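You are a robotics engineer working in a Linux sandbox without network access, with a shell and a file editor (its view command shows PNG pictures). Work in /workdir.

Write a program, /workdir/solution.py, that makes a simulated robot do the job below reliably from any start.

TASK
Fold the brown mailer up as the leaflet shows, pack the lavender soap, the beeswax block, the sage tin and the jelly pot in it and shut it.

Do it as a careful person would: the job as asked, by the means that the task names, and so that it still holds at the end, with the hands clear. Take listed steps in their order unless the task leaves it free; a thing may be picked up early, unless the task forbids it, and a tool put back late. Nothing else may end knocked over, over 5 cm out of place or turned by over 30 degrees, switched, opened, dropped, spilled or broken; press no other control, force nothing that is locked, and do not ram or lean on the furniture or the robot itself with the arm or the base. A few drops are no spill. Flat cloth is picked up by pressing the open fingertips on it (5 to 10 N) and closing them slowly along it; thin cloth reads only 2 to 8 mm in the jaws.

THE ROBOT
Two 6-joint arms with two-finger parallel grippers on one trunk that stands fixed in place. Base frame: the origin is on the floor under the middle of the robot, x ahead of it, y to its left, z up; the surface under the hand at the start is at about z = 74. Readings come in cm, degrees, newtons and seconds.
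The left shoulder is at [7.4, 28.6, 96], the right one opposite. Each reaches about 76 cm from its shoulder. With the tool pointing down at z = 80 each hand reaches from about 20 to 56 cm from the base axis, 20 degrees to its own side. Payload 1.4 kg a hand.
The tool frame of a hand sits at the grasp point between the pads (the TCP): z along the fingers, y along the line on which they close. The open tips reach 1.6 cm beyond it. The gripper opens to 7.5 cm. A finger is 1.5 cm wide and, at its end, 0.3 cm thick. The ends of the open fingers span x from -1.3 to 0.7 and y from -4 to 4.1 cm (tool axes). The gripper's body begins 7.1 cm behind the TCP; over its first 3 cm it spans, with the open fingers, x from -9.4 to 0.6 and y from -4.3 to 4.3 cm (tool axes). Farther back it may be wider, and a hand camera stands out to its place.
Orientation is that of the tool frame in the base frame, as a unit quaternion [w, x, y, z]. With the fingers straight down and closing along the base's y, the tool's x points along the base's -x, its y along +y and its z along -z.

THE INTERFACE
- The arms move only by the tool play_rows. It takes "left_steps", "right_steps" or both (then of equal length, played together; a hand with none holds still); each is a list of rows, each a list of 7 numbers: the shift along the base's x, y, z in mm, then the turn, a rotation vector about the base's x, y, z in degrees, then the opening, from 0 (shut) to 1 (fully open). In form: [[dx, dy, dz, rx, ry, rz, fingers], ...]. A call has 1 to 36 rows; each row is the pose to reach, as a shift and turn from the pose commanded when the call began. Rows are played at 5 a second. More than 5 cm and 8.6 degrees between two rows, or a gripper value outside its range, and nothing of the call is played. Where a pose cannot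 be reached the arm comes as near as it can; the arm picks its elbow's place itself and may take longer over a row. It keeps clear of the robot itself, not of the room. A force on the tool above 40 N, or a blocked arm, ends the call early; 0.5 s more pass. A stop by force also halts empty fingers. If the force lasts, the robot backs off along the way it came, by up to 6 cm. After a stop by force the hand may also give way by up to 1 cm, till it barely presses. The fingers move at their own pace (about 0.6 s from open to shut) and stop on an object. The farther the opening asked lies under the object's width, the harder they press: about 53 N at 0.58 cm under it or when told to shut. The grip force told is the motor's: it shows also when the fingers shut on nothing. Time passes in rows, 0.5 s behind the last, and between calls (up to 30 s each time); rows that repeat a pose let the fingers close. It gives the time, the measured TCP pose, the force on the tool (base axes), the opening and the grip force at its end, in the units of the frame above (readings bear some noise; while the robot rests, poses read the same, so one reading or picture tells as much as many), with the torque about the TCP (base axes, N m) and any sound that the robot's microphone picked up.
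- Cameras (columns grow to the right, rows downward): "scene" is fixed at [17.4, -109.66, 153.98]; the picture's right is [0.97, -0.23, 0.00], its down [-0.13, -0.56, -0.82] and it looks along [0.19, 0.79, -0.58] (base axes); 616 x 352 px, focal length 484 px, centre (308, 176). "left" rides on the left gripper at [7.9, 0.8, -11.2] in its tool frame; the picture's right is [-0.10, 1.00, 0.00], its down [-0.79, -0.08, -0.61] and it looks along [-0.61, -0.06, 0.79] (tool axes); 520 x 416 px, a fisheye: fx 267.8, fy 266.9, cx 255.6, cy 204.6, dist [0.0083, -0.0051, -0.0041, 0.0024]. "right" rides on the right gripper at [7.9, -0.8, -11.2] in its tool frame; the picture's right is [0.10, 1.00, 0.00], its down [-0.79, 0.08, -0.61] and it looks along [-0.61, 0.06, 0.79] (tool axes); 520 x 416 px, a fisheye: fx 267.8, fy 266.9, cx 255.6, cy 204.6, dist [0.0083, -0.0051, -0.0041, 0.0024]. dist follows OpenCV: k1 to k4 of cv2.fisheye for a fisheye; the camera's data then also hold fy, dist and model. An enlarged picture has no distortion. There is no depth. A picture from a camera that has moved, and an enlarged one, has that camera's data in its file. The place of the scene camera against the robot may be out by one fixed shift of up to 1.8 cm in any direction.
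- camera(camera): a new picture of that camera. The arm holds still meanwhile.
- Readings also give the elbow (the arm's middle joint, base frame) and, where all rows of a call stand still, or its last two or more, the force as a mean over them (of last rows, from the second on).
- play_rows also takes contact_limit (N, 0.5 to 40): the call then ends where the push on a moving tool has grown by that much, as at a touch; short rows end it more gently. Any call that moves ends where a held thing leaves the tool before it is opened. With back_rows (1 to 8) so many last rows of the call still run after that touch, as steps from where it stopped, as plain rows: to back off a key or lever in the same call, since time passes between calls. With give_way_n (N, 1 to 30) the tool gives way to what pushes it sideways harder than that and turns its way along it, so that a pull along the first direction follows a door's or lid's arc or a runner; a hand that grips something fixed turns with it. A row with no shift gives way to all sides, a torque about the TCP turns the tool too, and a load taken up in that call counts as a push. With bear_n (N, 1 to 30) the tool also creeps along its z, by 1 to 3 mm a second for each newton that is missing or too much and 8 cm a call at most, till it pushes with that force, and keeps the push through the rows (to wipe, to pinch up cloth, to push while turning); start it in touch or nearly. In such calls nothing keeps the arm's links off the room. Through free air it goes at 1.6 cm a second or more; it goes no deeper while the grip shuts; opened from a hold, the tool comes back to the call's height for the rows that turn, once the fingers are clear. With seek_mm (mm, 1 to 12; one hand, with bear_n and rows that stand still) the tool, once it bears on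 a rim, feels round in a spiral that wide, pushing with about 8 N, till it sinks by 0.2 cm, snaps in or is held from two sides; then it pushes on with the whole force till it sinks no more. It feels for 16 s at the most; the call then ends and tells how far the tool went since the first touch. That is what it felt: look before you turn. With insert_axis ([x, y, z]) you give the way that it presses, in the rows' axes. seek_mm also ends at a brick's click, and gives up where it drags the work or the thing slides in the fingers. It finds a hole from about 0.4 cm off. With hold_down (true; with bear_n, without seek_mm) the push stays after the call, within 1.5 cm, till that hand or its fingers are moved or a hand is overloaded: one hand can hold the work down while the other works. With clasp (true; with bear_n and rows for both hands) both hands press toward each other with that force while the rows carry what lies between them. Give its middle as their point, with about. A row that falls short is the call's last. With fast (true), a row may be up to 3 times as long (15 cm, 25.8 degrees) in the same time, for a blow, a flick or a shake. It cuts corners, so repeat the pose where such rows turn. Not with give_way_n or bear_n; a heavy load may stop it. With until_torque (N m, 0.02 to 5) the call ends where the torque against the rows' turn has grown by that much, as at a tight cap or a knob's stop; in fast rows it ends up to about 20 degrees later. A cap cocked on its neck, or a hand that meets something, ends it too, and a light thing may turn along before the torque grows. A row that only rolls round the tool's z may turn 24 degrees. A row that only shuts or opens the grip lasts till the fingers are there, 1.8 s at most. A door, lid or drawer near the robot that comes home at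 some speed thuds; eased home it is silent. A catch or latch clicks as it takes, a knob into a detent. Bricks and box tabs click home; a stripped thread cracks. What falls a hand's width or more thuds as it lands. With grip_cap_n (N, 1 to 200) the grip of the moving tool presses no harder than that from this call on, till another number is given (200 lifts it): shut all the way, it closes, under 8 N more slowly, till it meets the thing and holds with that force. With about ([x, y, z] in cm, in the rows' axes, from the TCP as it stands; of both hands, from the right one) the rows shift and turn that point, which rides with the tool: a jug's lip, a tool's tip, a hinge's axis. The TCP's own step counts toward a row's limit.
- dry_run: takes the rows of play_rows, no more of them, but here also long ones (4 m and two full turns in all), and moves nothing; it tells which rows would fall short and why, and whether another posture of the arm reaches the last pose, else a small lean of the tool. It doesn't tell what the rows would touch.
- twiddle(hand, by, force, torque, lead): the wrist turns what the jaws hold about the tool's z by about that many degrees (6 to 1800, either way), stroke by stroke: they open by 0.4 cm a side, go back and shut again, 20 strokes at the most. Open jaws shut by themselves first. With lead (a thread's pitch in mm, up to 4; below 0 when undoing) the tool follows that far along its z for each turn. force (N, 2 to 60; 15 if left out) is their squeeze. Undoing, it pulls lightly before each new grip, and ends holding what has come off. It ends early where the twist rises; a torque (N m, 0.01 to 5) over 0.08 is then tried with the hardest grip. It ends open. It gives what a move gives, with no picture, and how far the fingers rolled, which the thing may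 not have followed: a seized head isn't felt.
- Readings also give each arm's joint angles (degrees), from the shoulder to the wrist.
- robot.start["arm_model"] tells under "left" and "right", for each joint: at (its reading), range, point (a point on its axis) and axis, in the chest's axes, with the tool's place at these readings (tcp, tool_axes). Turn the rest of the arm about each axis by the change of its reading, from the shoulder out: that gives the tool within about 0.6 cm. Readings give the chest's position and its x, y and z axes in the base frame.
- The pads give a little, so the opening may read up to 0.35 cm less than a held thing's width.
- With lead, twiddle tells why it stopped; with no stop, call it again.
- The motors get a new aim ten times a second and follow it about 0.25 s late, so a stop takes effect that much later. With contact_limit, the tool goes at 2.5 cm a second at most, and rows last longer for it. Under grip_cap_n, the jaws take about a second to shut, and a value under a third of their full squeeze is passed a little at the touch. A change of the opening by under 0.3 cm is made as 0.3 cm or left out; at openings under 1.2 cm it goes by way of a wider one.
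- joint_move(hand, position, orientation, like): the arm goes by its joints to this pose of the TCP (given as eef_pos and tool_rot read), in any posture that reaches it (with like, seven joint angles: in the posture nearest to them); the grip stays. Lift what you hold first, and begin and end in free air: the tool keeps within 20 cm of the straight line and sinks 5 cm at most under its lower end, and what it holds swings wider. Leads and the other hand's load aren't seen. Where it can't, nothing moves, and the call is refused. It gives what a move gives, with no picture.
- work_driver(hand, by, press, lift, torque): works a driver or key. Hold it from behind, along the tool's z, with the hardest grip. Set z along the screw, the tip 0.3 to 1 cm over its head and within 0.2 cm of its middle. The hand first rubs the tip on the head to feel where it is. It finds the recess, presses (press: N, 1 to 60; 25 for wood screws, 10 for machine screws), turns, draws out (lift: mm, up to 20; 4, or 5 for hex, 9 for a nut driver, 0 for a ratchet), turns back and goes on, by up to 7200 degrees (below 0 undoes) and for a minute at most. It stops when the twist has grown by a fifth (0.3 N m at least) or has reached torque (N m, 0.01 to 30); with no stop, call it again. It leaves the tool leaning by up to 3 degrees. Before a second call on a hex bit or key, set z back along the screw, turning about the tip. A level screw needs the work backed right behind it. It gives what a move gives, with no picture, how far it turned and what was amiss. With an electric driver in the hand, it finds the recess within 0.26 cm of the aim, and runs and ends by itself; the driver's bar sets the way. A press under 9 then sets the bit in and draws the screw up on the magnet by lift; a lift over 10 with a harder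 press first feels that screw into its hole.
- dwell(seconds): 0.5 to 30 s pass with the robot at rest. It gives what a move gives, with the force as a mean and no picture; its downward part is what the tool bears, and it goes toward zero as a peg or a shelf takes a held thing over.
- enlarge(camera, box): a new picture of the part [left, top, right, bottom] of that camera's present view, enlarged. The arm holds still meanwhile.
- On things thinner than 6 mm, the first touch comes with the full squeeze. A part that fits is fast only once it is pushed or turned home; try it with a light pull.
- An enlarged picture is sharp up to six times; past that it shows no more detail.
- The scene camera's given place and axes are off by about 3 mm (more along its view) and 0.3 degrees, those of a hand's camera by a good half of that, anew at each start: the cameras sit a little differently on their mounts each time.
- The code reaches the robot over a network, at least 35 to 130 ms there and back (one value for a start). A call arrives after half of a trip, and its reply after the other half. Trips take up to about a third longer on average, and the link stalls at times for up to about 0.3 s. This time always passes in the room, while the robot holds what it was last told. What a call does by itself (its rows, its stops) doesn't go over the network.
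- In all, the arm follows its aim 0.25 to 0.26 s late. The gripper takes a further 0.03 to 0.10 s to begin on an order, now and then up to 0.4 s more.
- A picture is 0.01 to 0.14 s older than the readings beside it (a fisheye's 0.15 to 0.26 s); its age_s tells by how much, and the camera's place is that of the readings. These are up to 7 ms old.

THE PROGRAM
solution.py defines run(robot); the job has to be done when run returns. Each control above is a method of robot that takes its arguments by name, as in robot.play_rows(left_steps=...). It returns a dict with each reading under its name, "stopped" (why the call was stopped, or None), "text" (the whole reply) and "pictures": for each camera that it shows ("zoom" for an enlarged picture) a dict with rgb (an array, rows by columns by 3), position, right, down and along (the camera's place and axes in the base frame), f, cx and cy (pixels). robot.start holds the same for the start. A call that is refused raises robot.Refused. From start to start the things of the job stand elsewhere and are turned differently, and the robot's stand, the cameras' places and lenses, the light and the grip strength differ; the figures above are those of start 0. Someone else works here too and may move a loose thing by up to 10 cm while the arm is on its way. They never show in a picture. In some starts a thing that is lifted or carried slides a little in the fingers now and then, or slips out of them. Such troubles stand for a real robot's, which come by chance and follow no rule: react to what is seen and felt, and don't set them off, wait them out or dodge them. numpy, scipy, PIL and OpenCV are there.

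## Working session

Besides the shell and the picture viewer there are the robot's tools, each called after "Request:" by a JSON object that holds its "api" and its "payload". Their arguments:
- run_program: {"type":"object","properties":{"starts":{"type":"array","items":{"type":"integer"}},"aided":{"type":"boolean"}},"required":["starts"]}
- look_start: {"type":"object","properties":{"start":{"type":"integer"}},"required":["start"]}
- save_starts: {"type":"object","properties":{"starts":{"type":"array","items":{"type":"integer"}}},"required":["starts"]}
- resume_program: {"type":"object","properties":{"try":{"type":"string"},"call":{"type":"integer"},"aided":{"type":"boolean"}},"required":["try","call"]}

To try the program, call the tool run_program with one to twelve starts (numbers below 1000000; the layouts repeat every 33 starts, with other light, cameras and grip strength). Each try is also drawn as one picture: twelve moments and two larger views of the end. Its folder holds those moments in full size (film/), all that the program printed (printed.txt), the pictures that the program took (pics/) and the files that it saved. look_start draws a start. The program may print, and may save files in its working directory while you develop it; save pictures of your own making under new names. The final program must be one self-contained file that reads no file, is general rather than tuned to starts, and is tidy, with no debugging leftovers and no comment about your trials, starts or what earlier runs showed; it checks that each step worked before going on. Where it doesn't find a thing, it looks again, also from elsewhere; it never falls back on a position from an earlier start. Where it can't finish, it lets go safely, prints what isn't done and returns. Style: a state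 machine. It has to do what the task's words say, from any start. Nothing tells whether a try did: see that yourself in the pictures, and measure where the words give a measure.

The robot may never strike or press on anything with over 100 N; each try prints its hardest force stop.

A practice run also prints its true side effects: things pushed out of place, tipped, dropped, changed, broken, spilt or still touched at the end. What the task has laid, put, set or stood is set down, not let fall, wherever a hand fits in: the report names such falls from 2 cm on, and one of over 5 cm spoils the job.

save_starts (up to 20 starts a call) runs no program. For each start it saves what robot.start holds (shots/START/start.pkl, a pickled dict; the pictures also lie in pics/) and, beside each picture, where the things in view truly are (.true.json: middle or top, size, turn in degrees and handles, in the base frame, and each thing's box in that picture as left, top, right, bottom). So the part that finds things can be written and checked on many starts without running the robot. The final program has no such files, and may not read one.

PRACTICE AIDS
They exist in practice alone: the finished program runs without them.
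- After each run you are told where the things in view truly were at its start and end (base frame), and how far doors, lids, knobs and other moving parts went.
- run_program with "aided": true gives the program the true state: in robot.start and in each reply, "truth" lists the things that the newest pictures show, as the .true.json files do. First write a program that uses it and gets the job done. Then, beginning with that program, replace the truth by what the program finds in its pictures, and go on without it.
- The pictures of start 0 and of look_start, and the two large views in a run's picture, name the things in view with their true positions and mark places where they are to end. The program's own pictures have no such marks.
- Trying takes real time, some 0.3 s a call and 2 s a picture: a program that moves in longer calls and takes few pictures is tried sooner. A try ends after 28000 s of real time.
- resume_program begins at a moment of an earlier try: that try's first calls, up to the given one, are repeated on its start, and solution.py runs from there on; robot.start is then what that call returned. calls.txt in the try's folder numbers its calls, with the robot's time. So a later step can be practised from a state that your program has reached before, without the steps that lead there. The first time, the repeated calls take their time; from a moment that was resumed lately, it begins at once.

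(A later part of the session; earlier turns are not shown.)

```bash
cd /workdir/dev && cat src/j_fold.py src/k_pack.py
```

```text
# ---------------------------------------------------------------- the folds of the mailer

BENCH = flat_pose(43, 0, 0)
STRADDLES = [(v, tilt, back) for v in (0, 1.5) for tilt in (0, -10) for back in (1, -1)]


def flap_of(side):
    return [name + SUFFIX[side] for name in ('outer', 'top', 'inner')]


class Folder(Hands):
    """The ways in which the hands get at each fold."""

    # card that lies flat on the table

    def plan_flick(self, side, names, edge, marks):
        """An open finger's pad on the cut edge of the last of these panels. marks: (folds, push inwards, push upwards, sink)."""
        s = SIGN[side]
        stances = [(lean, ahead, back) for lean in (10, 15) for ahead in (0, 8, 16, 24) for back in (-1, 1)]
        dislike = np.array([(lean - 10) / 20 + (ahead / 20) ** 2 for lean, ahead, _ in stances])

        def station(folds, inwards, upwards, shift):
            tip = apply(panel_poses({**self.belief.angles, **folds})[names[-1]], (edge[0], s * edge[1], 0.05)) + shift
            poses = [pad(tip, slanting(ahead, -lean * s), back * X, -s * Y, 3.0) for lean, ahead, back in stances]
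            return Station(poses, 3.0, (0, -s * inwards, upwards), folds, names, dislike)

        flat = dict.fromkeys(names, 0.0)
        return self.plan_rigid(side, [station(flat, 0, 0, (0, 0.9 * s, 1.5)), station(flat, 0, 0, 0)]
                               + [station(dict(zip(names, folds)), inwards, upwards, -sink * Z) for folds, inwards, upwards, sink in marks])

    def flick(self, side, planner):
        """Sets a pad on the table beside a cut edge, slides it against the edge and lifts that by friction."""
        course = self.prepare([(partial(planner, side), FLOOR_SPOTS)], 28)
        inwards, T = -SIGN[side] * Y, course.ways[1].T
        self.go({side: shifted(T, -0.9 * inwards - 0.5 * Z)}, speed=0.5)
        self.go({side: Way(shifted(T, -0.9 * inwards), None, -6 * Z)}, leading=0)
        self.felt(side, TABLE)
        for down in (4, 2, 0, -2):
            self.go({side: Way(T, None, 4 * inwards - down * Z)}, speed=0.5, leading=0)
            if (self.here(side)[:3, 3] - T[:3, 3]) @ inwards > 0:
                break
        if down < 4:
            self.go({side: [Way(T, None, 2 * inwards - 6 * Z), Way(T, None, 4 * inwards - 4 * Z)]}, speed=0.5, leading=0)
        self.go({side: course.ways[2:]}, speed=0.9, ramp=4, leading=0)
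        self.belief.nudged(0.2, 0.7)

    def plan_ear_flick(self, side):
        return self.plan_flick(side, ['backear' + SUFFIX[side]], (8.9, 15.2), [([8], 4, 3.5, 0), ([25], 3.6, 2.3, 0), ([46], 2.7, 1.1, 0)])

    def plan_flap_flick(self, side):
        return self.plan_flick(side, flap_of(side), (-0.5, 22.87), [
            ((3, 2, 2), 4, 4, 0), ((10, 6, 6), 4, 4, 0), ((25, 8, 8), 4, 3, 0), ((40, 8, 8), 3.5, 2, 0.2), ((55, 8, 8), 3, 1, 0.6),
            ((70, 8, 8), 2.5, 0, 1), ((80, 8, 8), 2.5, 0, 1.4), ((60, 5, 5), 1, 0, 1.4), ((35, 2, 2), 0, 0, 1), ((30, 2, 2), 0, 0, -3)])

    def flick_ear(self, side):
        self.flick(side, self.plan_ear_flick)
        self.go({side: [self.here(side), shifted(self.here(side), 4 * SIGN[side] * Y)]}, speed=1.2)
        self.belief.expect('backear' + SUFFIX[side], 12, 7)

    def raise_flap(self, side):
        names = flap_of(side)
        self.flick(side, self.plan_flap_flick)
        self.belief.expect(names[0], 40, 10)
        self.belief.loosen(names[1:], 2.5)

    def plan_pry(self, side):
        """The lower of the open fingers slides in under the raised back ear and on under the back wall, and lifts that by its edge."""
        s = SIGN[side]
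        stances = [(lean, yaw, roll) for lean in (64, 60) for yaw in (8, 15, 22, 29, 36) for roll in (0.75, 0.5, 0.25, 0)]
        dislike = np.array([(64 - lean) / 20 + ((yaw - 15) / 20) ** 2 + (0.75 - roll) ** 2 for lean, yaw, roll in stances])
        spare = ('back', 'lid', 'backear' + SUFFIX[side], 'wing' + SUFFIX[side])

        def station(v, z, angle=0, force=0):
            tip, wall, poses = np.array([11.1, v * s, z]), panel_poses({'back': angle})['back'], []
            for lean, yaw, roll in stances:
                along = leaning(-90 * s, lean) + np.tan(np.radians(yaw)) * X
                edge = tip + along * (9.5 - v) * s / along[1]
                T = about(edge, -Y, roll * angle) @ pad(tip, along, -X, Z, 5.0)
                poses.append(shifted(T, apply(wall, edge * (1, 1, 0)) - edge + z * Z) if angle else T)
            return Station(poses, 5.0, force * (wall[:3, 2] - 0.25 * s * Y), {'back': angle}, spare, dislike)

        sliding = (18, 3), (16.5, 0.7), (15.3, 0.2), (14, 0.2), (11, 0.4), (9.8, 0.7), (6.6, 0.7)
        lifting = (7, 1.0, 25, 6), (7, 1.5 + self.extra['back'] / 12, 40, 7)
        leaving = (7.5, 0.3, 22), (12, 2), (17.5, 2)
        return self.plan_rigid(side, [station(*mark) for mark in sliding + lifting + leaving])

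    def pry(self, side):
        far_ear = [(u, -v * SIGN[side], CARD) for u in (8.5, 10) for v in (11, 12.5)]
        course = self.prepare([(partial(self.plan_pry, side), far_ear)])
        self.go({side: course.ways[1]}, speed=1.2)
        self.settle([side])
        self.watch(side)
        self.busy.add(side)
        self.go({side: course.ways[2:7]}, speed=0.6)
        self.go({side: self.here(side)}, leading=0)
        self.belief.loosen(['backear' + SUFFIX[side]], 8)
        self.belief.nudged(0.5, 2)
        self.hold(self.plan_hold(course, FLOOR_SPOTS, 28), 28, lying=False)
        self.belief.expect('back', self.creased('back', 42), 8)
        extra = 1.0
        for way in course.ways[7:9]:
            for _ in range(3):
                self.shove(side, [Way(way.T, None, extra * way.push)], speed=0.7)
                lag = apply(way.T, TIP * Z)[2] - self.tip(side)[2]
                extra = np.clip(extra + 0.35 * lag, 0.3, 1.6)
                if lag < 0.35:
                    break
        self.robot.dwell(seconds=5)
        self.shove(side, course.ways[9:])
        self.busy.discard(side)
        self.insist('back')
        self.belief.nudged(0.7, 3)

    def plan_haul(self, side, places):
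        s = SIGN[side]
        return self.plan_twist(side, 'wing' + SUFFIX[side], [(19.8, 12.4 * s), (17.8, 12.2 * s), (15.8, 11.3 * s)], s * np.arange(200, 290, 7),
                               [{}] * len(places), places)

    def haul(self, goal):
        """Pinches a wing of the raised lid and takes the mailer to a place on the table."""
        self.let_go()
        places = [blend(self.belief.box, goal, s) for s in (0.33, 0.67, 1)]
        course = min((self.plan_haul(side, places) for side in SIDES), key=lambda course: course.cost)
        side = course.side
        self.retire(OTHER[side])
        self.approach(course)
        self.seize(course)
        T = self.here(side)
        self.move({side: [shifted(place @ T, 0.5 * Z) for place in [self.belief.box] + places] + [goal @ T]}, speed=1.2)
        self.settle([side], 0.3)
        self.belief.box = goal
        self.belief.forget_place(1.0, 3.0)
        self.belief.loosen(['back', course.panel], 5)
        self.release(side)
        return side

    def scoop_front(self, side):
        """The other hand lifts the mailer by a wing and lowers its front wall on a finger of this one, which then raises it."""
        s, other, box = SIGN[side], OTHER[side], self.belief.box

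        def scoop(tip, lean=43, width=OPEN, push=(0, 0, 0)):
            return Way(pad(tip, leaning(-15 * s, lean), heading(75 * s), X, width), width, push)

        def raising(angle):
            point, towards = spot_on({'front': angle}, 'front', (-11.15, 6.5 * s))
            if angle < 47:
                point = spot_on({'front': angle}, 'front', (-12.38, 6.5 * s))[0] + np.interp(angle, (20, 47), (3, 1.23)) * leaning(0, 43)
                towards = unit(towards + 0.4 * X)
            return scoop(point, np.interp(angle, (60, 140), (43, 48)), np.interp(angle, (25, 50), (6, 2.4)), self.spring('front', angle) / 4.7 * towards)

        self.let_go()
        self.bring(side, scoop((-15.5, 6.5 * s, 3.5), 40))
        self.settle([side])
        self.watch(side)
        self.go({side: scoop((-15, 6.5 * s, 1.5), 40)}, speed=1.0)
        self.busy.add(side)
        tilt = np.clip(self.belief.angles['back'] - 77, 0, 12)
        low = about((FLOOR_HALF[0], 0, 0), Y, tilt)
        high = shifted(low, (5.2 + 18.5 * np.sin(np.radians(15 - tilt))) * Z)
        course = self.plan_haul(other, [box @ high, box @ low])
        self.approach(course)
        self.seize(course)
        T = self.here(other)
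        self.go({other: high @ T}, speed=1.0)
        self.go({side: scoop((-9.2, 6.5 * s, 1.5))}, speed=0.8)
        self.settle([side], 0.2, 2)
        self.go({other: low @ T}, speed=0.8)
        self.release(other)
        T = hand((0.8, -3.8 * s, CARD + 0.25), slanting(3, 21 * s), heading(-110 * s))
        self.cloud = np.vstack([self.cloud, self.mailer(place=box @ about((FLOOR_HALF[0], 0, 0), Y, 13))])
        self.belief.expect('front', 45, 10)
        self.bring(other, Way(shifted(T, 4 * Z), 0))
        self.mind()
        self.settle([other], 0.3)
        self.go({other: T}, speed=0.7)
        self.go({other: Way(T, None, -12 * Z)}, speed=0.7)
        self.bear_down(other, 28)
        self.shove(side, [raising(a) for a in (40, 50, 60, 75, 90, 105, 115)], speed=0.8)
        rest = self.creased('front', 108)
        self.shove(side, [raising(a) for a in (95, 75, 55)])
        self.reach_for(side, shifted(self.meant(side), (-2.5, 0, 3)))
        self.busy.discard(side)
        self.belief.expect('front', rest, 10)
        self.belief.loosen(['back', course.panel], 7)
        self.belief.nudged(1.0, 3)
        self.let_go()

    # the side walls

    def plan_roll(self, side):
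        """The inner finger leads the flap over the ears; the outer one then comes down outside, and the two squeeze."""
        s, (outer, top, inner) = SIGN[side], flap_of(side)
        first, stations = self.belief.angles[outer], []
        for raised, rolled, lean, width, force, reach in (
                (first - 14, 4, 35, 0, 0, 8), (first - 8, 4, 35, 0, 0, 4.3), (60, 8, 32, 0, 1.5, 4.3), (88, 18, 28, 0, 3, 4.3),
                (90, 35, 22, 0, 4, 4.3), (90, 55, 15, 0, 4.5, 4.3), (90, 72, 8, 3, 5, 4.3), (90, 88, 0, 6.8, 5, 4.3),
                (90, 105, 0, 6.2, 4, 4.3), (90, 120, 0, 5, 4, 4.3), (90, 135, 0, 4.1, 4, 4.3), (90, 150, 0, 3.1, 4, 4.3),
                (90, 165, 0, 2.1, 2, 4.3), (90, 180, 0, 0.9, 0, 4.3)):
            folds = {outer: raised, top: min(0.75 * rolled, 90), inner: rolled - min(0.75 * rolled, 90)}
            T = panel_poses(folds)[inner]
            push = force * (T[:3, 2] - s * T[:3, 1] * np.interp(raised + rolled, (150, 200), (0.4, 0)))
            poses = [pad(apply(T, (u, s * (16.81 + reach), -0.15)), slanting(ahead, -lean * s), -X, s * Y, width)
                     for u in (-1.5, -0.5, 0.5) for ahead in (16, 22, 28, 34, 40)]
            stations.append(Station(poses, width, push, folds, (outer, top, inner, 'frontear' + SUFFIX[side], 'backear' + SUFFIX[side])))
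        return self.plan_rigid(side, stations)

    def roll(self, side):
        """Rolls a side wall over the ears, squeezes it and drags its tabs down; tells whether they clicked."""
        course = self.prepare([(partial(self.plan_roll, side), FLOOR_SPOTS)])
        self.shove(side, course.ways[1:], speed=0.8)
        self.busy.add(side)
        self.grip(side, 0)
        clicked = 'click' in self.reply['text']
        for push in (0, 12, 18, 24):
            if not clicked:
                self.go({side: Way(course.ways[-1].T, 0, -push * Z)}, speed=0.8, hold=5, grip_cap_n=9)
                clicked = 'click' in self.reply['text']
        self.go({side: course.ways[-1].T})
        self.grip(side, 3.0)
        self.go({side: shifted(self.meant(side), 7.5 * Z)}, speed=1.5, grip_cap_n=200)
        self.busy.discard(side)
        for name in flap_of(side):
            self.belief.expect(name, 90, 2.5)
        return clicked

    def press_home(self, side):
        """Presses on the top of a rolled wall; tells whether its tabs clicked."""
        poses = touching(np.array([0.7, 9.35 * SIGN[side], 6.7]), -Z, UPRIGHT)
        course = self.plan_rigid(side, [Station(shifted(poses, 2 * Z), dislike=3 * (1 + poses[:, 2, 2])), Station(poses, push=-19 * Z)],
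                                 others=self.balls(OTHER[side]))
        above, down = course.ways
        self.approach(course)
        self.go({side: [down.T, down]}, speed=0.7, hold=2)
        clicked = 'click' in self.reply['text']
        self.go({side: [down.T, above]})
        return clicked

    # the lid

    def turn_wing(self, side, to=120):
        """Pinches a wing of the lid and turns it in."""
        s, wing = SIGN[side], 'wing' + SUFFIX[side]
        first = self.belief.angles[wing]
        steps = [{wing: a} for a in stages(first, to, 30)[1:]] + [{wing: 0.6 * to}]
        course = self.prepare([(partial(self.plan_twist, side, wing, [(20.3, 12.4 * s)], s * np.arange(220, 280, 10), steps),
                                rim_spots(OTHER[side]))])
        self.seize(course)
        self.twist(course, [{wing: a} for a in stages(first, to, 12)])
        self.robot.dwell(seconds=5)
        self.twist(course, [{wing: a} for a in stages(to, 0.6 * to, 12)])
        self.release(side)
        self.belief.expect(wing, self.creased(wing, to), 9)
        self.belief.nudged(0.3, 1)

    def plan_tuck(self, side, to):
        lid = 80 - self.belief.angles['back']
        steps = [{'lid': lid, 'tuck': a} for a in (to / 3, to * 2 / 3, to)] + [{'tuck': 0.55 * to}]
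        course = self.plan_twist(side, 'tuck', [(27.6, 5.0 * SIGN[side])], SIGN[side] * np.arange(180, 260, 10), steps)
        course.lid, course.to = lid, to
        return course

    def turn_tuck(self):
        """Pinches the tuck flap and turns it towards the tray; gives the hand that did."""
        course = self.prepare([(partial(self.plan_tuck, side, to), rim_spots(OTHER[side])) for to in (90, 80) for side in self.free_first()])
        first, lid, to = self.belief.angles, course.lid, course.to
        self.seize(course)
        self.twist(course, [{'lid': first['lid'] + min(2 * s, 1) * (lid - first['lid']), 'tuck': first['tuck'] + s * (to - first['tuck'])}
                            for s in np.linspace(0, 1, 8)])
        self.robot.dwell(seconds=15)
        self.twist(course, [{'lid': lid, 'tuck': 0.8 * to}, {'tuck': 0.55 * to}])
        self.release(course.side)
        self.belief.expect('tuck', self.creased('tuck', to, True), 6)
        self.belief.loosen(['lid'], 3)
        return course.side

    def straddling(self, side, lid, tuck, lean=None, slack=0.0, off=0.0):
        """Open fingers across the ridge between lid and tuck flap: one on the flap, the other slack cm above the lid."""
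        folds = {'lid': lid, 'tuck': tuck}
        angles = {**self.belief.angles, **folds}
        (low, inwards), (high, downwards) = spot_on(angles, 'tuck', (28.3, 0)), spot_on(angles, 'lid', (21.0, 0))
        levers = np.array([[lever(angles, crease, low, axis) for axis in (X, Z)] for crease in folds])
        push = np.linalg.solve(levers, [self.spring(crease, angle) for crease, angle in folds.items()]) @ (X, Z)
        if not slack:
            push = leaning(0, 28) * min(self.spring('lid', lid) / lever(angles, 'lid', (low + high) / 2, leaning(0, 28)), 8)
        lean = angles['back'] + lid + tuck / 2 - 180 if lean is None else lean
        width = min(((low - high) @ downwards + slack) / (turn(Y, -lean)[:, 0] @ -downwards), OPEN)
        poses = [pad(low + off * Z + v * SIGN[side] * Y, turn(Y, -lean) @ turn(X, tilt * SIGN[side]) @ -Z, back * Y, X, width)
                 for v, tilt, back in STRADDLES]
        return Station(poses, width, push * (not off), folds, ('lid', 'tuck'))

    def lid_pressing(self, side, lid, lean, width, force):
        folds = {'lid': lid, 'tuck': 180 - lid}
        high = spot_on({**self.belief.angles, **folds}, 'lid', (21.0, 0))[0]
        poses = [pad(high + v * SIGN[side] * Y, turn(Y, -lean) @ turn(X, tilt * SIGN[side]) @ -Z, back * Y, -X, width) for v, tilt, back in STRADDLES]
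        return Station(poses, width, -force * Z, folds, ('lid', 'tuck'))

    def plan_shut(self, side):
        lid, tuck = self.belief.angles['lid'], self.belief.angles['tuck']
        lean = np.interp(lid, (0, 35), (20, 4))
        before = [self.straddling(side, lid, tuck, lean, 1.5, off) for off in (4.0, 1.0)]
        folding = [self.straddling(side, lid + s ** 0.7 * (30 - lid), tuck + s * (118 - tuck), lean + s * (3 - lean), min(1.5, 5.5 - 5 * s))
                   for s in np.linspace(0, 1, 7)]
        lowering = [self.straddling(side, a, 118 + 0.12 * (a - 32)) for a in (32, 41, 50, 58, 64, 70)]
        pressing = [self.lid_pressing(side, *mark) for mark in ((72, 24, 4.2, 4), (75, 8, 5.5, 5), (83, 0, 6, 6), (92, 0, 6, 9))]
        return self.plan_rigid(side, before + folding + lowering + pressing + [self.lid_pressing(side, 72, 0, 6, 0)])

    def shut_lid(self):
        """One open hand folds the tuck flap under, leads it in behind the front wall and presses the lid home."""
        self.let_go()
        course = min((self.plan_shut(side) for side in SIDES), key=lambda course: course.cost)
        self.approach(course)
        side, path = course.side, [station.way(course.picks[0]) for station in self.plan_shut(course.side).stations]
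        self.go({side: path[1]}, speed=1.2)
        for way in path[2:-1]:
            self.shove(side, [way], speed=0.6)
        self.robot.dwell(seconds=25)
        self.shove(side, [Way(path[-2].T), path[-1]], speed=0.6)
        for name in ('lid', 'tuck', 'wingL', 'wingR'):
            self.belief.expect(name, 90, 2)
        self.belief.nudged(1.0, 3)
        return side


# ---------------------------------------------------------------- carrying the goods

SLOTS = {'jelly pot': (3.3, 5.2), 'sage tin': (-1.9, 5.0), 'lavender soap': (0.4, -5.3), 'beeswax block': (0.4, -0.2)}


def slot_of(thing):
    return flat_pose(*SLOTS[thing.name], 0, CARD)


class Packer(Folder):
    """Takes the goods up and sets them down."""

    def __init__(self, robot):
        super().__init__(robot)
        self.carried = self.held = None

    def plan_setting(self, side, thing, held, places, width, heights):
        """How a hand is to stand at a thing that lies at one of these places, and above it."""
        settings, dislike = thing.settings()
        poses = (np.array(places)[:, None] @ settings @ held).reshape(-1, 4, 4)
        return self.plan_rigid(side, [Station(poses, width, dislike=np.tile(dislike, len(places)))]
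                               + [Station(shifted(poses, z * Z), width) for z in heights])

    def plan_take(self, side, thing, lean):
        return self.plan_setting(side, thing, thing.held(lean), [inverse(self.belief.box) @ thing.pose], min(thing.size[1] + 2.6, OPEN), (4,))

    def plan_put(self, side, thing, held, places):
        return self.plan_setting(side, thing, held, places, thing.size[1] + 0.7, (3.5, 7.2) if places[0][2, 3] > CARD / 2 else (2.3,))

    def plan_carry(self, thing, places):
        """The hand and the lean of its fingers with which a thing gets to one of these places best."""
        best = AWKWARD, None, None
        for side in sorted(SIDES, key=lambda side: -SIGN[side] * thing.pose[1, 3]):
            for lean in (25, 35, 15, 45, 0):
                take = self.plan_take(side, thing, lean).cost
                if take < best[0] > 0.7:
                    put = self.plan_put(side, thing, thing.held(lean), places).cost
                    best = min(best, (max(take, put) + 0.3 * min(take, put), side, lean), key=lambda plan: plan[0])
        return best[1:]

    def spot(self, side, thing, shift, degrees):
        """Fits a thing to a picture from close by; gives the motion from where it was thought to be."""
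        before = thing.pose
        found, score = thing.fit(*self.sight(self.shoot(side)), before, shift, 0.5, degrees)
        if score < thing.least:
            thing.pose = None
            raise Trouble(f'the {thing.name} is not where it was')
        thing.pose = pose(turn(Z, wrap(yaw_of(found) - yaw_of(before), 180)) @ before[:3, :3], found[:3, 3])
        return thing.pose @ inverse(before)

    def take_up(self, thing, places):
        self.let_go()
        self.mind(but=thing)
        side, lean = self.plan_carry(thing, places)
        if side is None:
            raise Trouble(f'no hand can carry the {thing.name}')
        self.retire(OTHER[side])
        for shift, degrees in ((1.6, 60), (0.8, 15), (0.8, 15)):
            self.mind(but=thing)
            course = self.plan_take(side, thing, lean)
            self.mind()
            if course.cost >= AWKWARD:
                raise Trouble(f'the {side} hand finds no room at the {thing.name}')
            self.bring(side, course.ways[1])
            self.settle([side])
            planned = self.belief.box @ course.ways[0].T
            down = self.spot(side, thing, shift, degrees) @ planned
            if np.less(gap(planned, down), (1.0, 8)).all():
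                break
        self.move({side: [shifted(down, 3.5 * Z), down]}, speed=1.2)
        self.settle([side], 0.2, 2)
        self.busy.add(side)
        self.grip(side, 0, grip_cap_n=25)
        self.carrier, self.carried = side, thing
        self.held = thing.held(np.degrees(np.arctan2(-down[2, 0], -down[2, 2])))
        self.check_grip()
        self.move({side: shifted(down, 2.3 * Z)}, speed=1.0)
        self.check_grip()
        self.mind(but=thing)
        self.fit_held(self.shoot(side))

    def check_grip(self):
        thing = self.carried
        if abs(self.arms[self.carrier].width + 0.2 - thing.size[1]) > 0.55:
            self.carrier = self.carried = thing.pose = None
            raise Trouble(f'the {thing.name} is not in the fingers')

    def fit_held(self, shot):
        found, score = self.carried.fit(shot['view'], shot['mount'], inverse(self.held), 0.4, 0.3, 2)
        if score > self.carried.least:
            found[1, 3] = 0
            self.held = inverse(found)

    def set_down(self, places):
        side, thing = self.carrier, self.carried
        self.mind(but=thing)
        course = self.plan_put(side, thing, self.held, places)
        if course.cost >= AWKWARD:
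            raise Trouble(f'the {side} hand finds no room to set the {thing.name} down')
        setting, rise = course.ways[0].T @ inverse(self.held), course.ways[-1].T[2, 3] - course.ways[0].T[2, 3]
        self.bring(side, Way(course.ways[-1].T), load=thing.load(self.held))
        self.settle([side])
        self.check_grip()
        self.fit_held(self.watch(side) if rise > 5 else self.shoot(side))
        down = setting @ self.held
        self.go({side: [shifted(down, rise * Z), shifted(down, 1.2 * Z)]}, speed=1.2)
        self.settle([side], tries=2)
        self.go({side: shifted(down, -(0.3 if rise > 5 else 0.7) * Z)}, speed=0.5)
        self.check_grip()
        self.grip(side, course.ways[0].grip if rise > 5 else thing.size[1] + 2)
        place = self.tool(side) @ inverse(self.held)
        thing.pose = flat_pose(*place[:2, 3], yaw_of(place), TABLE + places[0][2, 3])
        self.carrier = self.carried = None
        self.go({side: shifted(down, max(rise, 4) * Z)}, speed=1.2, grip_cap_n=200)
        self.busy.discard(side)
        self.mind()
```

```bash
cd /workdir/dev && cat src/h_look.py src/e_body.py
```

```text
# ---------------------------------------------------------------- moving about and looking

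SURVEY = (42, 2), (34, 30), (56, 28)
WIDER_SURVEY = (24, 46), (46, 48), (62, 12), (30, 14)


class Lookout(Planner):
    """Moves the hands in the mailer's frame, and keeps track of the mailer and the goods."""

    def __init__(self, robot):
        super().__init__(robot)
        self.things = make_things()
        self.busy = set()
        self.lenses = {side: View(robot.start['pictures'][side]) for side in SIDES}
        self.mounts = {side: inverse(self.arms[side].read_pose) @ self.lenses[side].read_pose for side in SIDES}
        self.far_end = 58.0
        self.mind()

    def here(self, side):
        return inverse(self.belief.box) @ self.tool(side)

    def meant(self, side):
        return inverse(self.belief.box) @ self.aimed(side)

    def tip(self, side):
        return apply(self.here(side), TIP * Z)

    def go(self, paths, **options):
        return self.move({side: [way.carried(self.belief.box) for way in ways(path)] for side, path in paths.items()}, **options)

    def grip(self, side, width, **options):
        """Opens or shuts the fingers and waits till they stand still."""
        for _ in range(4):
            before = self.arms[side].width
            self.go({side: Way(self.meant(side), width)}, hold=3, **options)
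            if abs(self.arms[side].width - width) < 0.35 or abs(self.arms[side].width - before) < 0.05:
                return

    def bring(self, side, way, load=None):
        """Takes a hand to a pose through free air; the other hand makes room if it is idle."""
        way, other = way.carried(self.belief.box), OTHER[side]
        centres, radii = arm_balls(self.belief, side, self.posture(side, way.T), OPEN)
        if room_between(centres, radii, self.balls(other))[0] < 5:
            self.retire(other)
        path = self.route(side, way, load)
        if path is None and other not in self.busy:
            self.retire(other)
            path = self.route(side, way, load)
        if path is None or not self.follow(side, path, self.arms[side].grip if way.grip is None else way.grip):
            raise Trouble(f'the {side} hand did not get to {np.round(way.T[:3, 3], 1)}')

    def retire(self, side):
        s = SIGN[side]
        way = Way(hand((31, 32 * s, TABLE + 22), leaning(-50 * s, 28), heading(150 * s)))
        if side not in self.busy and gap(way.T, self.aimed(side))[0] > 1.5:
            path = self.route(side, way)
            if path is None or not self.follow(side, path, 0):
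                raise Trouble(f'the {side} hand cannot get out of the way')

    def reach_for(self, side, T):
        """Moves a hand straight towards a pose, as far as the arm reaches."""
        poses = np.array([blend(self.meant(side), T, s) for s in np.linspace(1, 0, 10)])
        reached = self.belief.postures(side, self.belief.box @ poses)[1] > 3
        if reached.any():
            self.go({side: poses[reached.argmax()]}, speed=1.5)

    def mind(self, but=None, only=None):
        """Has the hands keep off the goods, and off whatever stands behind the place where the blank lay."""
        goods = [thing.points() for thing in (self.things if only is None else only) if thing.pose is not None and thing is not but]
        behind = np.array([(self.far_end + 2 + 0.6 * z, y, TABLE + z) for y in range(-34, 35, 2) for z in range(0, 30, 2)])
        for thing in self.things:
            if thing.pose is not None:
                behind = behind[np.linalg.norm(behind - thing.pose[:3, 3], axis=1) > 8]
        self.cloud = np.vstack([behind] + goods)

    def sight(self, shot):
        return shot['view'], self.belief.tool(shot['side'], shot['q']) @ shot['mount']

    def overlook(self, side, point, distance, slant=0):
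        """A picture from above a point (base frame), or from so many degrees off the vertical."""
        poses = viewing(np.array(point, float), distance)
        moved = np.abs(self.belief.postures(side, poses)[0] - self.arms[side].q).max(axis=1)
        off = np.degrees(np.arccos(-(ATTITUDES @ SIGHT)[:, 2])) - slant
        course = self.plan_rigid(side, [Station(inverse(self.belief.box) @ poses, dislike=(off / 36) ** 2 + moved / 300)])
        if course.cost < AWKWARD:
            self.bring(side, course.ways[0])
        return self.shoot(side)

    def doubt(self):
        """Allows that the mailer has slid a little, and that the folds last worked on did not come out as expected."""
        self.belief.nudged(1.2, 4)
        self.belief.loosen([name for name, doubt in self.belief.doubts.items() if doubt > 6.5], 35)
        self.belief.loosen([name for name, angle in self.belief.angles.items() if abs(angle) > 5], 6)

    def watch(self, side):
        """Looks at the mailer from where a hand is; it must lie about where it was."""
        shot = self.shoot(side)
        share = self.digest(shot)
        if share is not None and share < FOUND:
            self.doubt()
            if (self.digest(shot) or 0) < FOUND:
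                raise Trouble('the mailer is not where it was')
        return shot

    def locate_mailer(self, shots, shift, degrees):
        """Searches these pictures for the mailer; tells whether it was found."""
        before = self.belief.copy()
        if shift:
            self.belief.box = search_mailer([self.sight(shot) for shot in shots], self.belief.angles, self.belief.box, shift, degrees)
        self.belief.forget_place(2.0, 4.0)
        if max(self.digest(shot) or 0 for shot in shots) > 0.6:
            return True
        self.belief = before
        return False

    def locate_goods(self, shots):
        """Takes each missing thing to lie where these pictures agree best that it does."""
        for thing in reversed(self.things):
            if thing.pose is None:
                taken = np.array([other.pose[:3, 3] for other in self.things if other.pose is not None] + [0 * Z])
                found = [(place, score) for shot in shots for place, score in thing.sightings(*self.sight(shot))
                         if cdist([place[:3, 3]], taken).min() > 3.2]
                if found:
                    places, scores = map(np.array, zip(*found))
                    votes = (cdist(places[:, :2, 3], places[:, :2, 3]) < 4.5) * scores ** 2
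                    near = votes[votes.sum(axis=1).argmax()]
                    if near.sum() > thing.least ** 2:
                        thing.pose = flat_pose(*(near @ places[:, :2, 3] / near.sum()), yaw_of(places[near.argmax()]))

    def clearness(self, side, T, name, angle):
        """How much a hand's camera would tell of a fold."""
        view, camera, angles = self.lenses[side], T @ self.mounts[side], {**self.belief.angles, name: angle}
        edges = visible_edges(view, camera, angles)
        edges = subset(edges, edges['pixel'][:, 1] < 160 + 1.4 * np.abs(edges['pixel'][:, 0] - view.centre[0]))
        balls = self.balls(OTHER[side])
        centres = apply(inverse(self.belief.box @ camera), balls[:, :3])
        along = np.clip(edges['point'] @ centres.T / dots(edges['point'], edges['point'])[:, None], 0, 1)
        edges = subset(edges, (np.linalg.norm(along[..., None] * edges['point'][:, None] - centres, axis=2) > balls[:, 3] + 0.5).all(axis=1))
        slopes = np.minimum(np.abs(edge_slopes(view, camera, angles, edges)[1][:, NAMES.index(name)]), 1)
        return slopes ** 2 @ np.where(edges['outline'], 1, 0.4) * min(edges['outline'].sum() / 80, 1)

    def vantage(self, side, name, used):
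        """A pose from which a fold shows well, unlike those that were used."""
        angle = self.belief.angles[name]
        middle = apply(panel_poses(self.belief.angles)[name], PANEL_POINTS[name].mean(axis=0))
        station = Station(viewing(middle, 25))
        cost = self.awkwardness(side, station, self.balls(OTHER[side]))
        cost += np.abs(self.belief.postures(side, self.belief.box @ station.poses)[0] - self.arms[side].q).max(axis=1) / 200
        cost += 3 * (tree_of(self.mailer()).query(apply(self.belief.box, station.poses[:, :3, 3]))[0] < 5)
        for T in used:
            cost += 3 * (ATTITUDES @ SIGHT @ (T[:3, :3] @ SIGHT) > 0.9)
        order = np.argsort(cost)[:max(1, (cost < 1.3).sum())]
        picks = order[np.unique(np.round(3.5 * ATTITUDES[order] @ SIGHT), axis=0, return_index=True)[1]]
        return station.poses[min(picks, key=lambda i: cost[i] - sum(np.log(0.3 + self.clearness(side, station.poses[i], name, a))
                                                                    for a in (angle, angle - 20)))]

    def inspect(self, side, name):
        """Measures a fold, from new places till a picture agrees with what was expected or with another picture."""
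        guesses, used = [(self.belief.angles[name], max(1.5 * self.belief.doubts[name], 6))], []
        for _ in range(4):
            used.append(self.vantage(side, name, used))
            self.bring(side, Way(used[-1], 0))
            self.belief.expect(name, guesses[0][0], 35)
            self.watch(side)
            angle = self.belief.angles[name]
            if self.belief.doubts[name] < 6:
                if any(abs(angle - guess) < within for guess, within in guesses):
                    return angle
                guesses.append((angle, 6))
        self.belief.expect(name, guesses[-1][0], 8)
        return guesses[-1][0]


# ---------------------------------------------------------------- moving the arms

OPEN = 7.5
TIP = 1.6
MOST_PUSH = 29.0


class Trouble(Exception):
    """A step did not go as it should."""


class Way:
    """A pose for a tool to pass, with its opening (None: as before) and the force (N) that its tip is to exert."""

    def __init__(self, T, grip=None, push=(0, 0, 0)):
        self.T, self.grip = T, grip
        self.push = np.array(push, float) / max(np.linalg.norm(push) / MOST_PUSH, 1)

    def carried(self, frame):
        return Way(frame @ self.T, self.grip, frame[:3, :3] @ self.push)


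def ways(path):
    return [w if isinstance(w, Way) else Way(w) for w in (path if isinstance(path, list) else [path])]


class Arm:
    def __init__(self, side, chain, reply):
        self.side, self.chain = side, chain
        self.read(reply)
        self.rest()
        self.grip = min(self.width, OPEN)

    def read(self, reply):
        self.read_pose = read_pose(reply, self.side)
        self.q, _ = self.chain.solve(self.read_pose, np.array(reply[self.side + '_joint angles'], float)[self.chain.used])
        self.width = reply[self.side + '_width']
        self.force = np.array(reply[self.side + '_force'], float)

    def rest(self):
        self.command, self.aim, self.lead, self.push = self.read_pose, self.q.copy(), np.zeros(6), np.zeros(3)
        self.adrift = True

    def braced(self, Q, push):
        """The joint angles to ask for, so that the soft joints stand at Q while the tip pushes."""
        R, p, points, axes = self.chain.forward_many(np.atleast_2d(Q))
        torque = np.cross(axes, (p + TIP * R[:, :, 2])[:, None] - points) @ push / 100
        return Q + np.degrees(torque / JOINT_STIFFNESS)

    def leading_to(self, row):
        """Rows from where the arm rests to this one."""
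        return [tuple(a + s * (b - a) for a, b in zip((self.aim, self.lead, self.push, self.grip), row)) for s in np.linspace(0.1, 1, 10)]

    def commanded(self, aim, lead, push):
        q = self.braced(aim, push)[0] + lead
        return self.chain.forward(np.clip(q, self.chain.range[:, 0] + 2.5, self.chain.range[:, 1] - 2.5))[0]


class Body:
    """The two arms, moved by where their tools truly are."""

    def __init__(self, robot):
        self.robot = robot
        chains = make_chains(robot.start)
        self.arms = {side: Arm(side, chains[side], robot.start) for side in SIDES}
        self.belief = Belief(chains)
        self.reply, self.carrier = robot.start, None

    def tool(self, side):
        return self.belief.tool(side, self.arms[side].q)

    def aimed(self, side):
        return self.belief.tool(side, self.arms[side].aim)

    def take(self, reply):
        for side, arm in self.arms.items():
            before = arm.q
            arm.read(reply)
            self.belief.joints_moved(side, arm.q - before)
        self.reply = reply

    def anchor(self, side):
        """Makes the pose at which an arm stands its commanded pose, which a broken-off move leaves unknown."""
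        arm = self.arms[side]
        try:
            reply = self.robot.joint_move(hand=side, position=self.reply[side + '_eef_pos'],
                                          orientation=self.reply[side + '_tool_rot'], like=self.reply[side + '_joint angles'])
        except self.robot.Refused:
            return
        arm.rest()
        arm.adrift = False
        self.take(reply)

    def play(self, plans, **options):
        """Plays rows of (joint aim, lead against friction, push, opening) for one or both arms; tells whether all were played."""
        while all(plans.values()):
            steps, asked = {}, {}
            for side, plan in plans.items():
                arm = self.arms[side]
                asked[side] = [(arm.commanded(*row[:3]), *row) for row in plan[:36]]
                steps[side + '_steps'] = [[*(10 * (T[:3, 3] - arm.command[:3, 3])).tolist(),
                                           *np.degrees(rotvec(T[:3, :3] @ arm.command[:3, :3].T)).tolist(),
                                           float(np.clip(grip / OPEN, 0, 1))] for T, _, _, _, grip in asked[side]]
            reply = self.robot.play_rows(**steps, **options)
            self.take(reply)
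            short = dict(re.findall(r'(left|right) hand out of reach.*?row (\d+)', reply['text']))
            last = min(map(int, short.values()), default=0) - 1
            for side in plans:
                arm = self.arms[side]
                arm.command, arm.aim, arm.lead, arm.push, arm.grip = asked[side][last]
                if reply['stopped'] or side in short:
                    arm.rest()
            for side in plans:
                if self.arms[side].adrift and not self.arms[side].push.any():
                    self.anchor(side)
            card_left = None if self.carrier else re.search(r'row (\d+).*left the tool', reply['stopped'] or '')
            if card_left:
                row = min(int(card_left[1]), len(plan) - 1)
                plans = {side: self.arms[side].leading_to(plan[row]) + plan[row + 1:] for side, plan in plans.items()}
            elif reply['stopped'] or short:
                return False
            else:
                plans = {side: plan[36:] for side, plan in plans.items()}
        return True

    def move(self, paths, speed=2.5, hold=0, ramp=3.0, leading=0.85, **options):
        """Takes the tools along their ways (base frame), the two in step; speed is in cm a row."""
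        paths = {side: [Way(self.aimed(side), self.arms[side].grip, self.arms[side].push)] + ways(path) for side, path in paths.items()}
        legs = max(len(path) for path in paths.values()) - 1
        counts = np.ones(legs, int)
        for path in paths.values():
            path += [path[-1]] * (legs + 1 - len(path))
            for i, (a, b) in enumerate(zip(path, path[1:])):
                distance, angle = gap(a.T, b.T)
                strain = np.linalg.norm(b.push - a.push)
                counts[i] = max(counts[i], 1 + int(max(distance / speed, angle / min(6.0, 4 * speed)) + strain / ramp))
        plans = {side: [] for side in paths}
        for side, path in paths.items():
            arm = self.arms[side]
            q, lead, grip = arm.aim, arm.lead, arm.grip
            for a, b, count in zip(path, path[1:], counts):
                before, grip = grip, grip if b.grip is None else b.grip
                for s in np.arange(1, count + 1) / count:
                    aim, room = self.belief.joints_for(side, blend(a.T, b.T, s), q)
                    if room < 1.0:
                        raise Trouble(f'the {side} hand cannot reach {np.round(b.T[:3, 3], 1)}')
                    lead = np.clip(lead + np.clip(3 * (aim - q), -0.6, 0.6), -leading * JOINT_FRICTION, leading * JOINT_FRICTION)
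                    q = aim
                    plans[side].append((q, lead, a.push + s * (b.push - a.push), before + s * (grip - before)))
            plans[side] += [plans[side][-1]] * hold
        return self.play(plans, **options)

    def follow(self, side, path, grip):
        """Takes one arm through these postures."""
        arm = self.arms[side]
        plan, lead = [], arm.lead
        for a, b in zip(path, path[1:]):
            poses = [arm.chain.forward(a + s * (b - a))[0] for s in np.linspace(0, 1, 9)]
            distance, angle = 8 * np.max([gap(A, B) for A, B in zip(poses, poses[1:])], axis=0)
            count = 1 + int(max(distance / 2.6, angle / 6.0))
            for s in np.arange(1, count + 1) / count:
                lead = np.clip(lead + np.clip(3 * (b - a) / count, -0.6, 0.6), -0.85 * JOINT_FRICTION, 0.85 * JOINT_FRICTION)
                plan.append((a + s * (b - a), lead, np.zeros(3)))
            if len(path) > 2:
                plan.append(plan[-1])
        grips = np.linspace(arm.grip, grip, len(plan) + 1)[1:]
        return self.play({side: [(*row, g) for row, g in zip(plan, grips)]})

    def settle(self, sides, within=0.12, tries=3):
        """Works off what joint friction has left between aim and reading; in free air only."""
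        for _ in range(tries):
            plans = {}
            for side in sides:
                arm = self.arms[side]
                distance, angle = gap(self.tool(side), self.aimed(side))
                if distance > within or angle > 10 * within:
                    miss = arm.aim - arm.q
                    pull = arm.lead + miss
                    back = (miss * pull < 0.25 * JOINT_FRICTION * np.abs(miss)) & (np.abs(miss) > 0.15)
                    lead = np.where(back, np.sign(miss) * 0.7 * JOINT_FRICTION, arm.lead + 0.9 * miss)
                    plans[side] = [(arm.aim, np.clip(lead, -2.5 * JOINT_FRICTION, 2.5 * JOINT_FRICTION), arm.push, arm.grip)]
            if not plans:
                return
            self.play(plans)

    def felt(self, side, height):
        """The lowest corner of the fingertips rests on something of this height."""
        arm = self.arms[side]
        corners = apply(self.tool(side), [(x, y * (arm.width / 2 + t), TIP) for x in (-0.6, 0.6) for y in (-1, 1) for t in (0, 0.3)])
        lowest = corners[corners[:, 2].argmin()]
        miss = height - lowest[2]
        if abs(miss) < 1.0:
            self.belief = self.belief.measured(self.belief.arm_jacobian(side, arm.q, lowest)[2], miss, 0.05)
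        return miss

    def shoot(self, side):
        view = View(self.robot.camera(camera=side)['pictures'][side])
        prepare(view)
        arm = self.arms[side]
        return dict(side=side, view=view, q=arm.q.copy(), mount=inverse(arm.read_pose) @ view.read_pose)

    def digest(self, shot):
        self.belief, share = observe(self.belief, shot)
        return share
```

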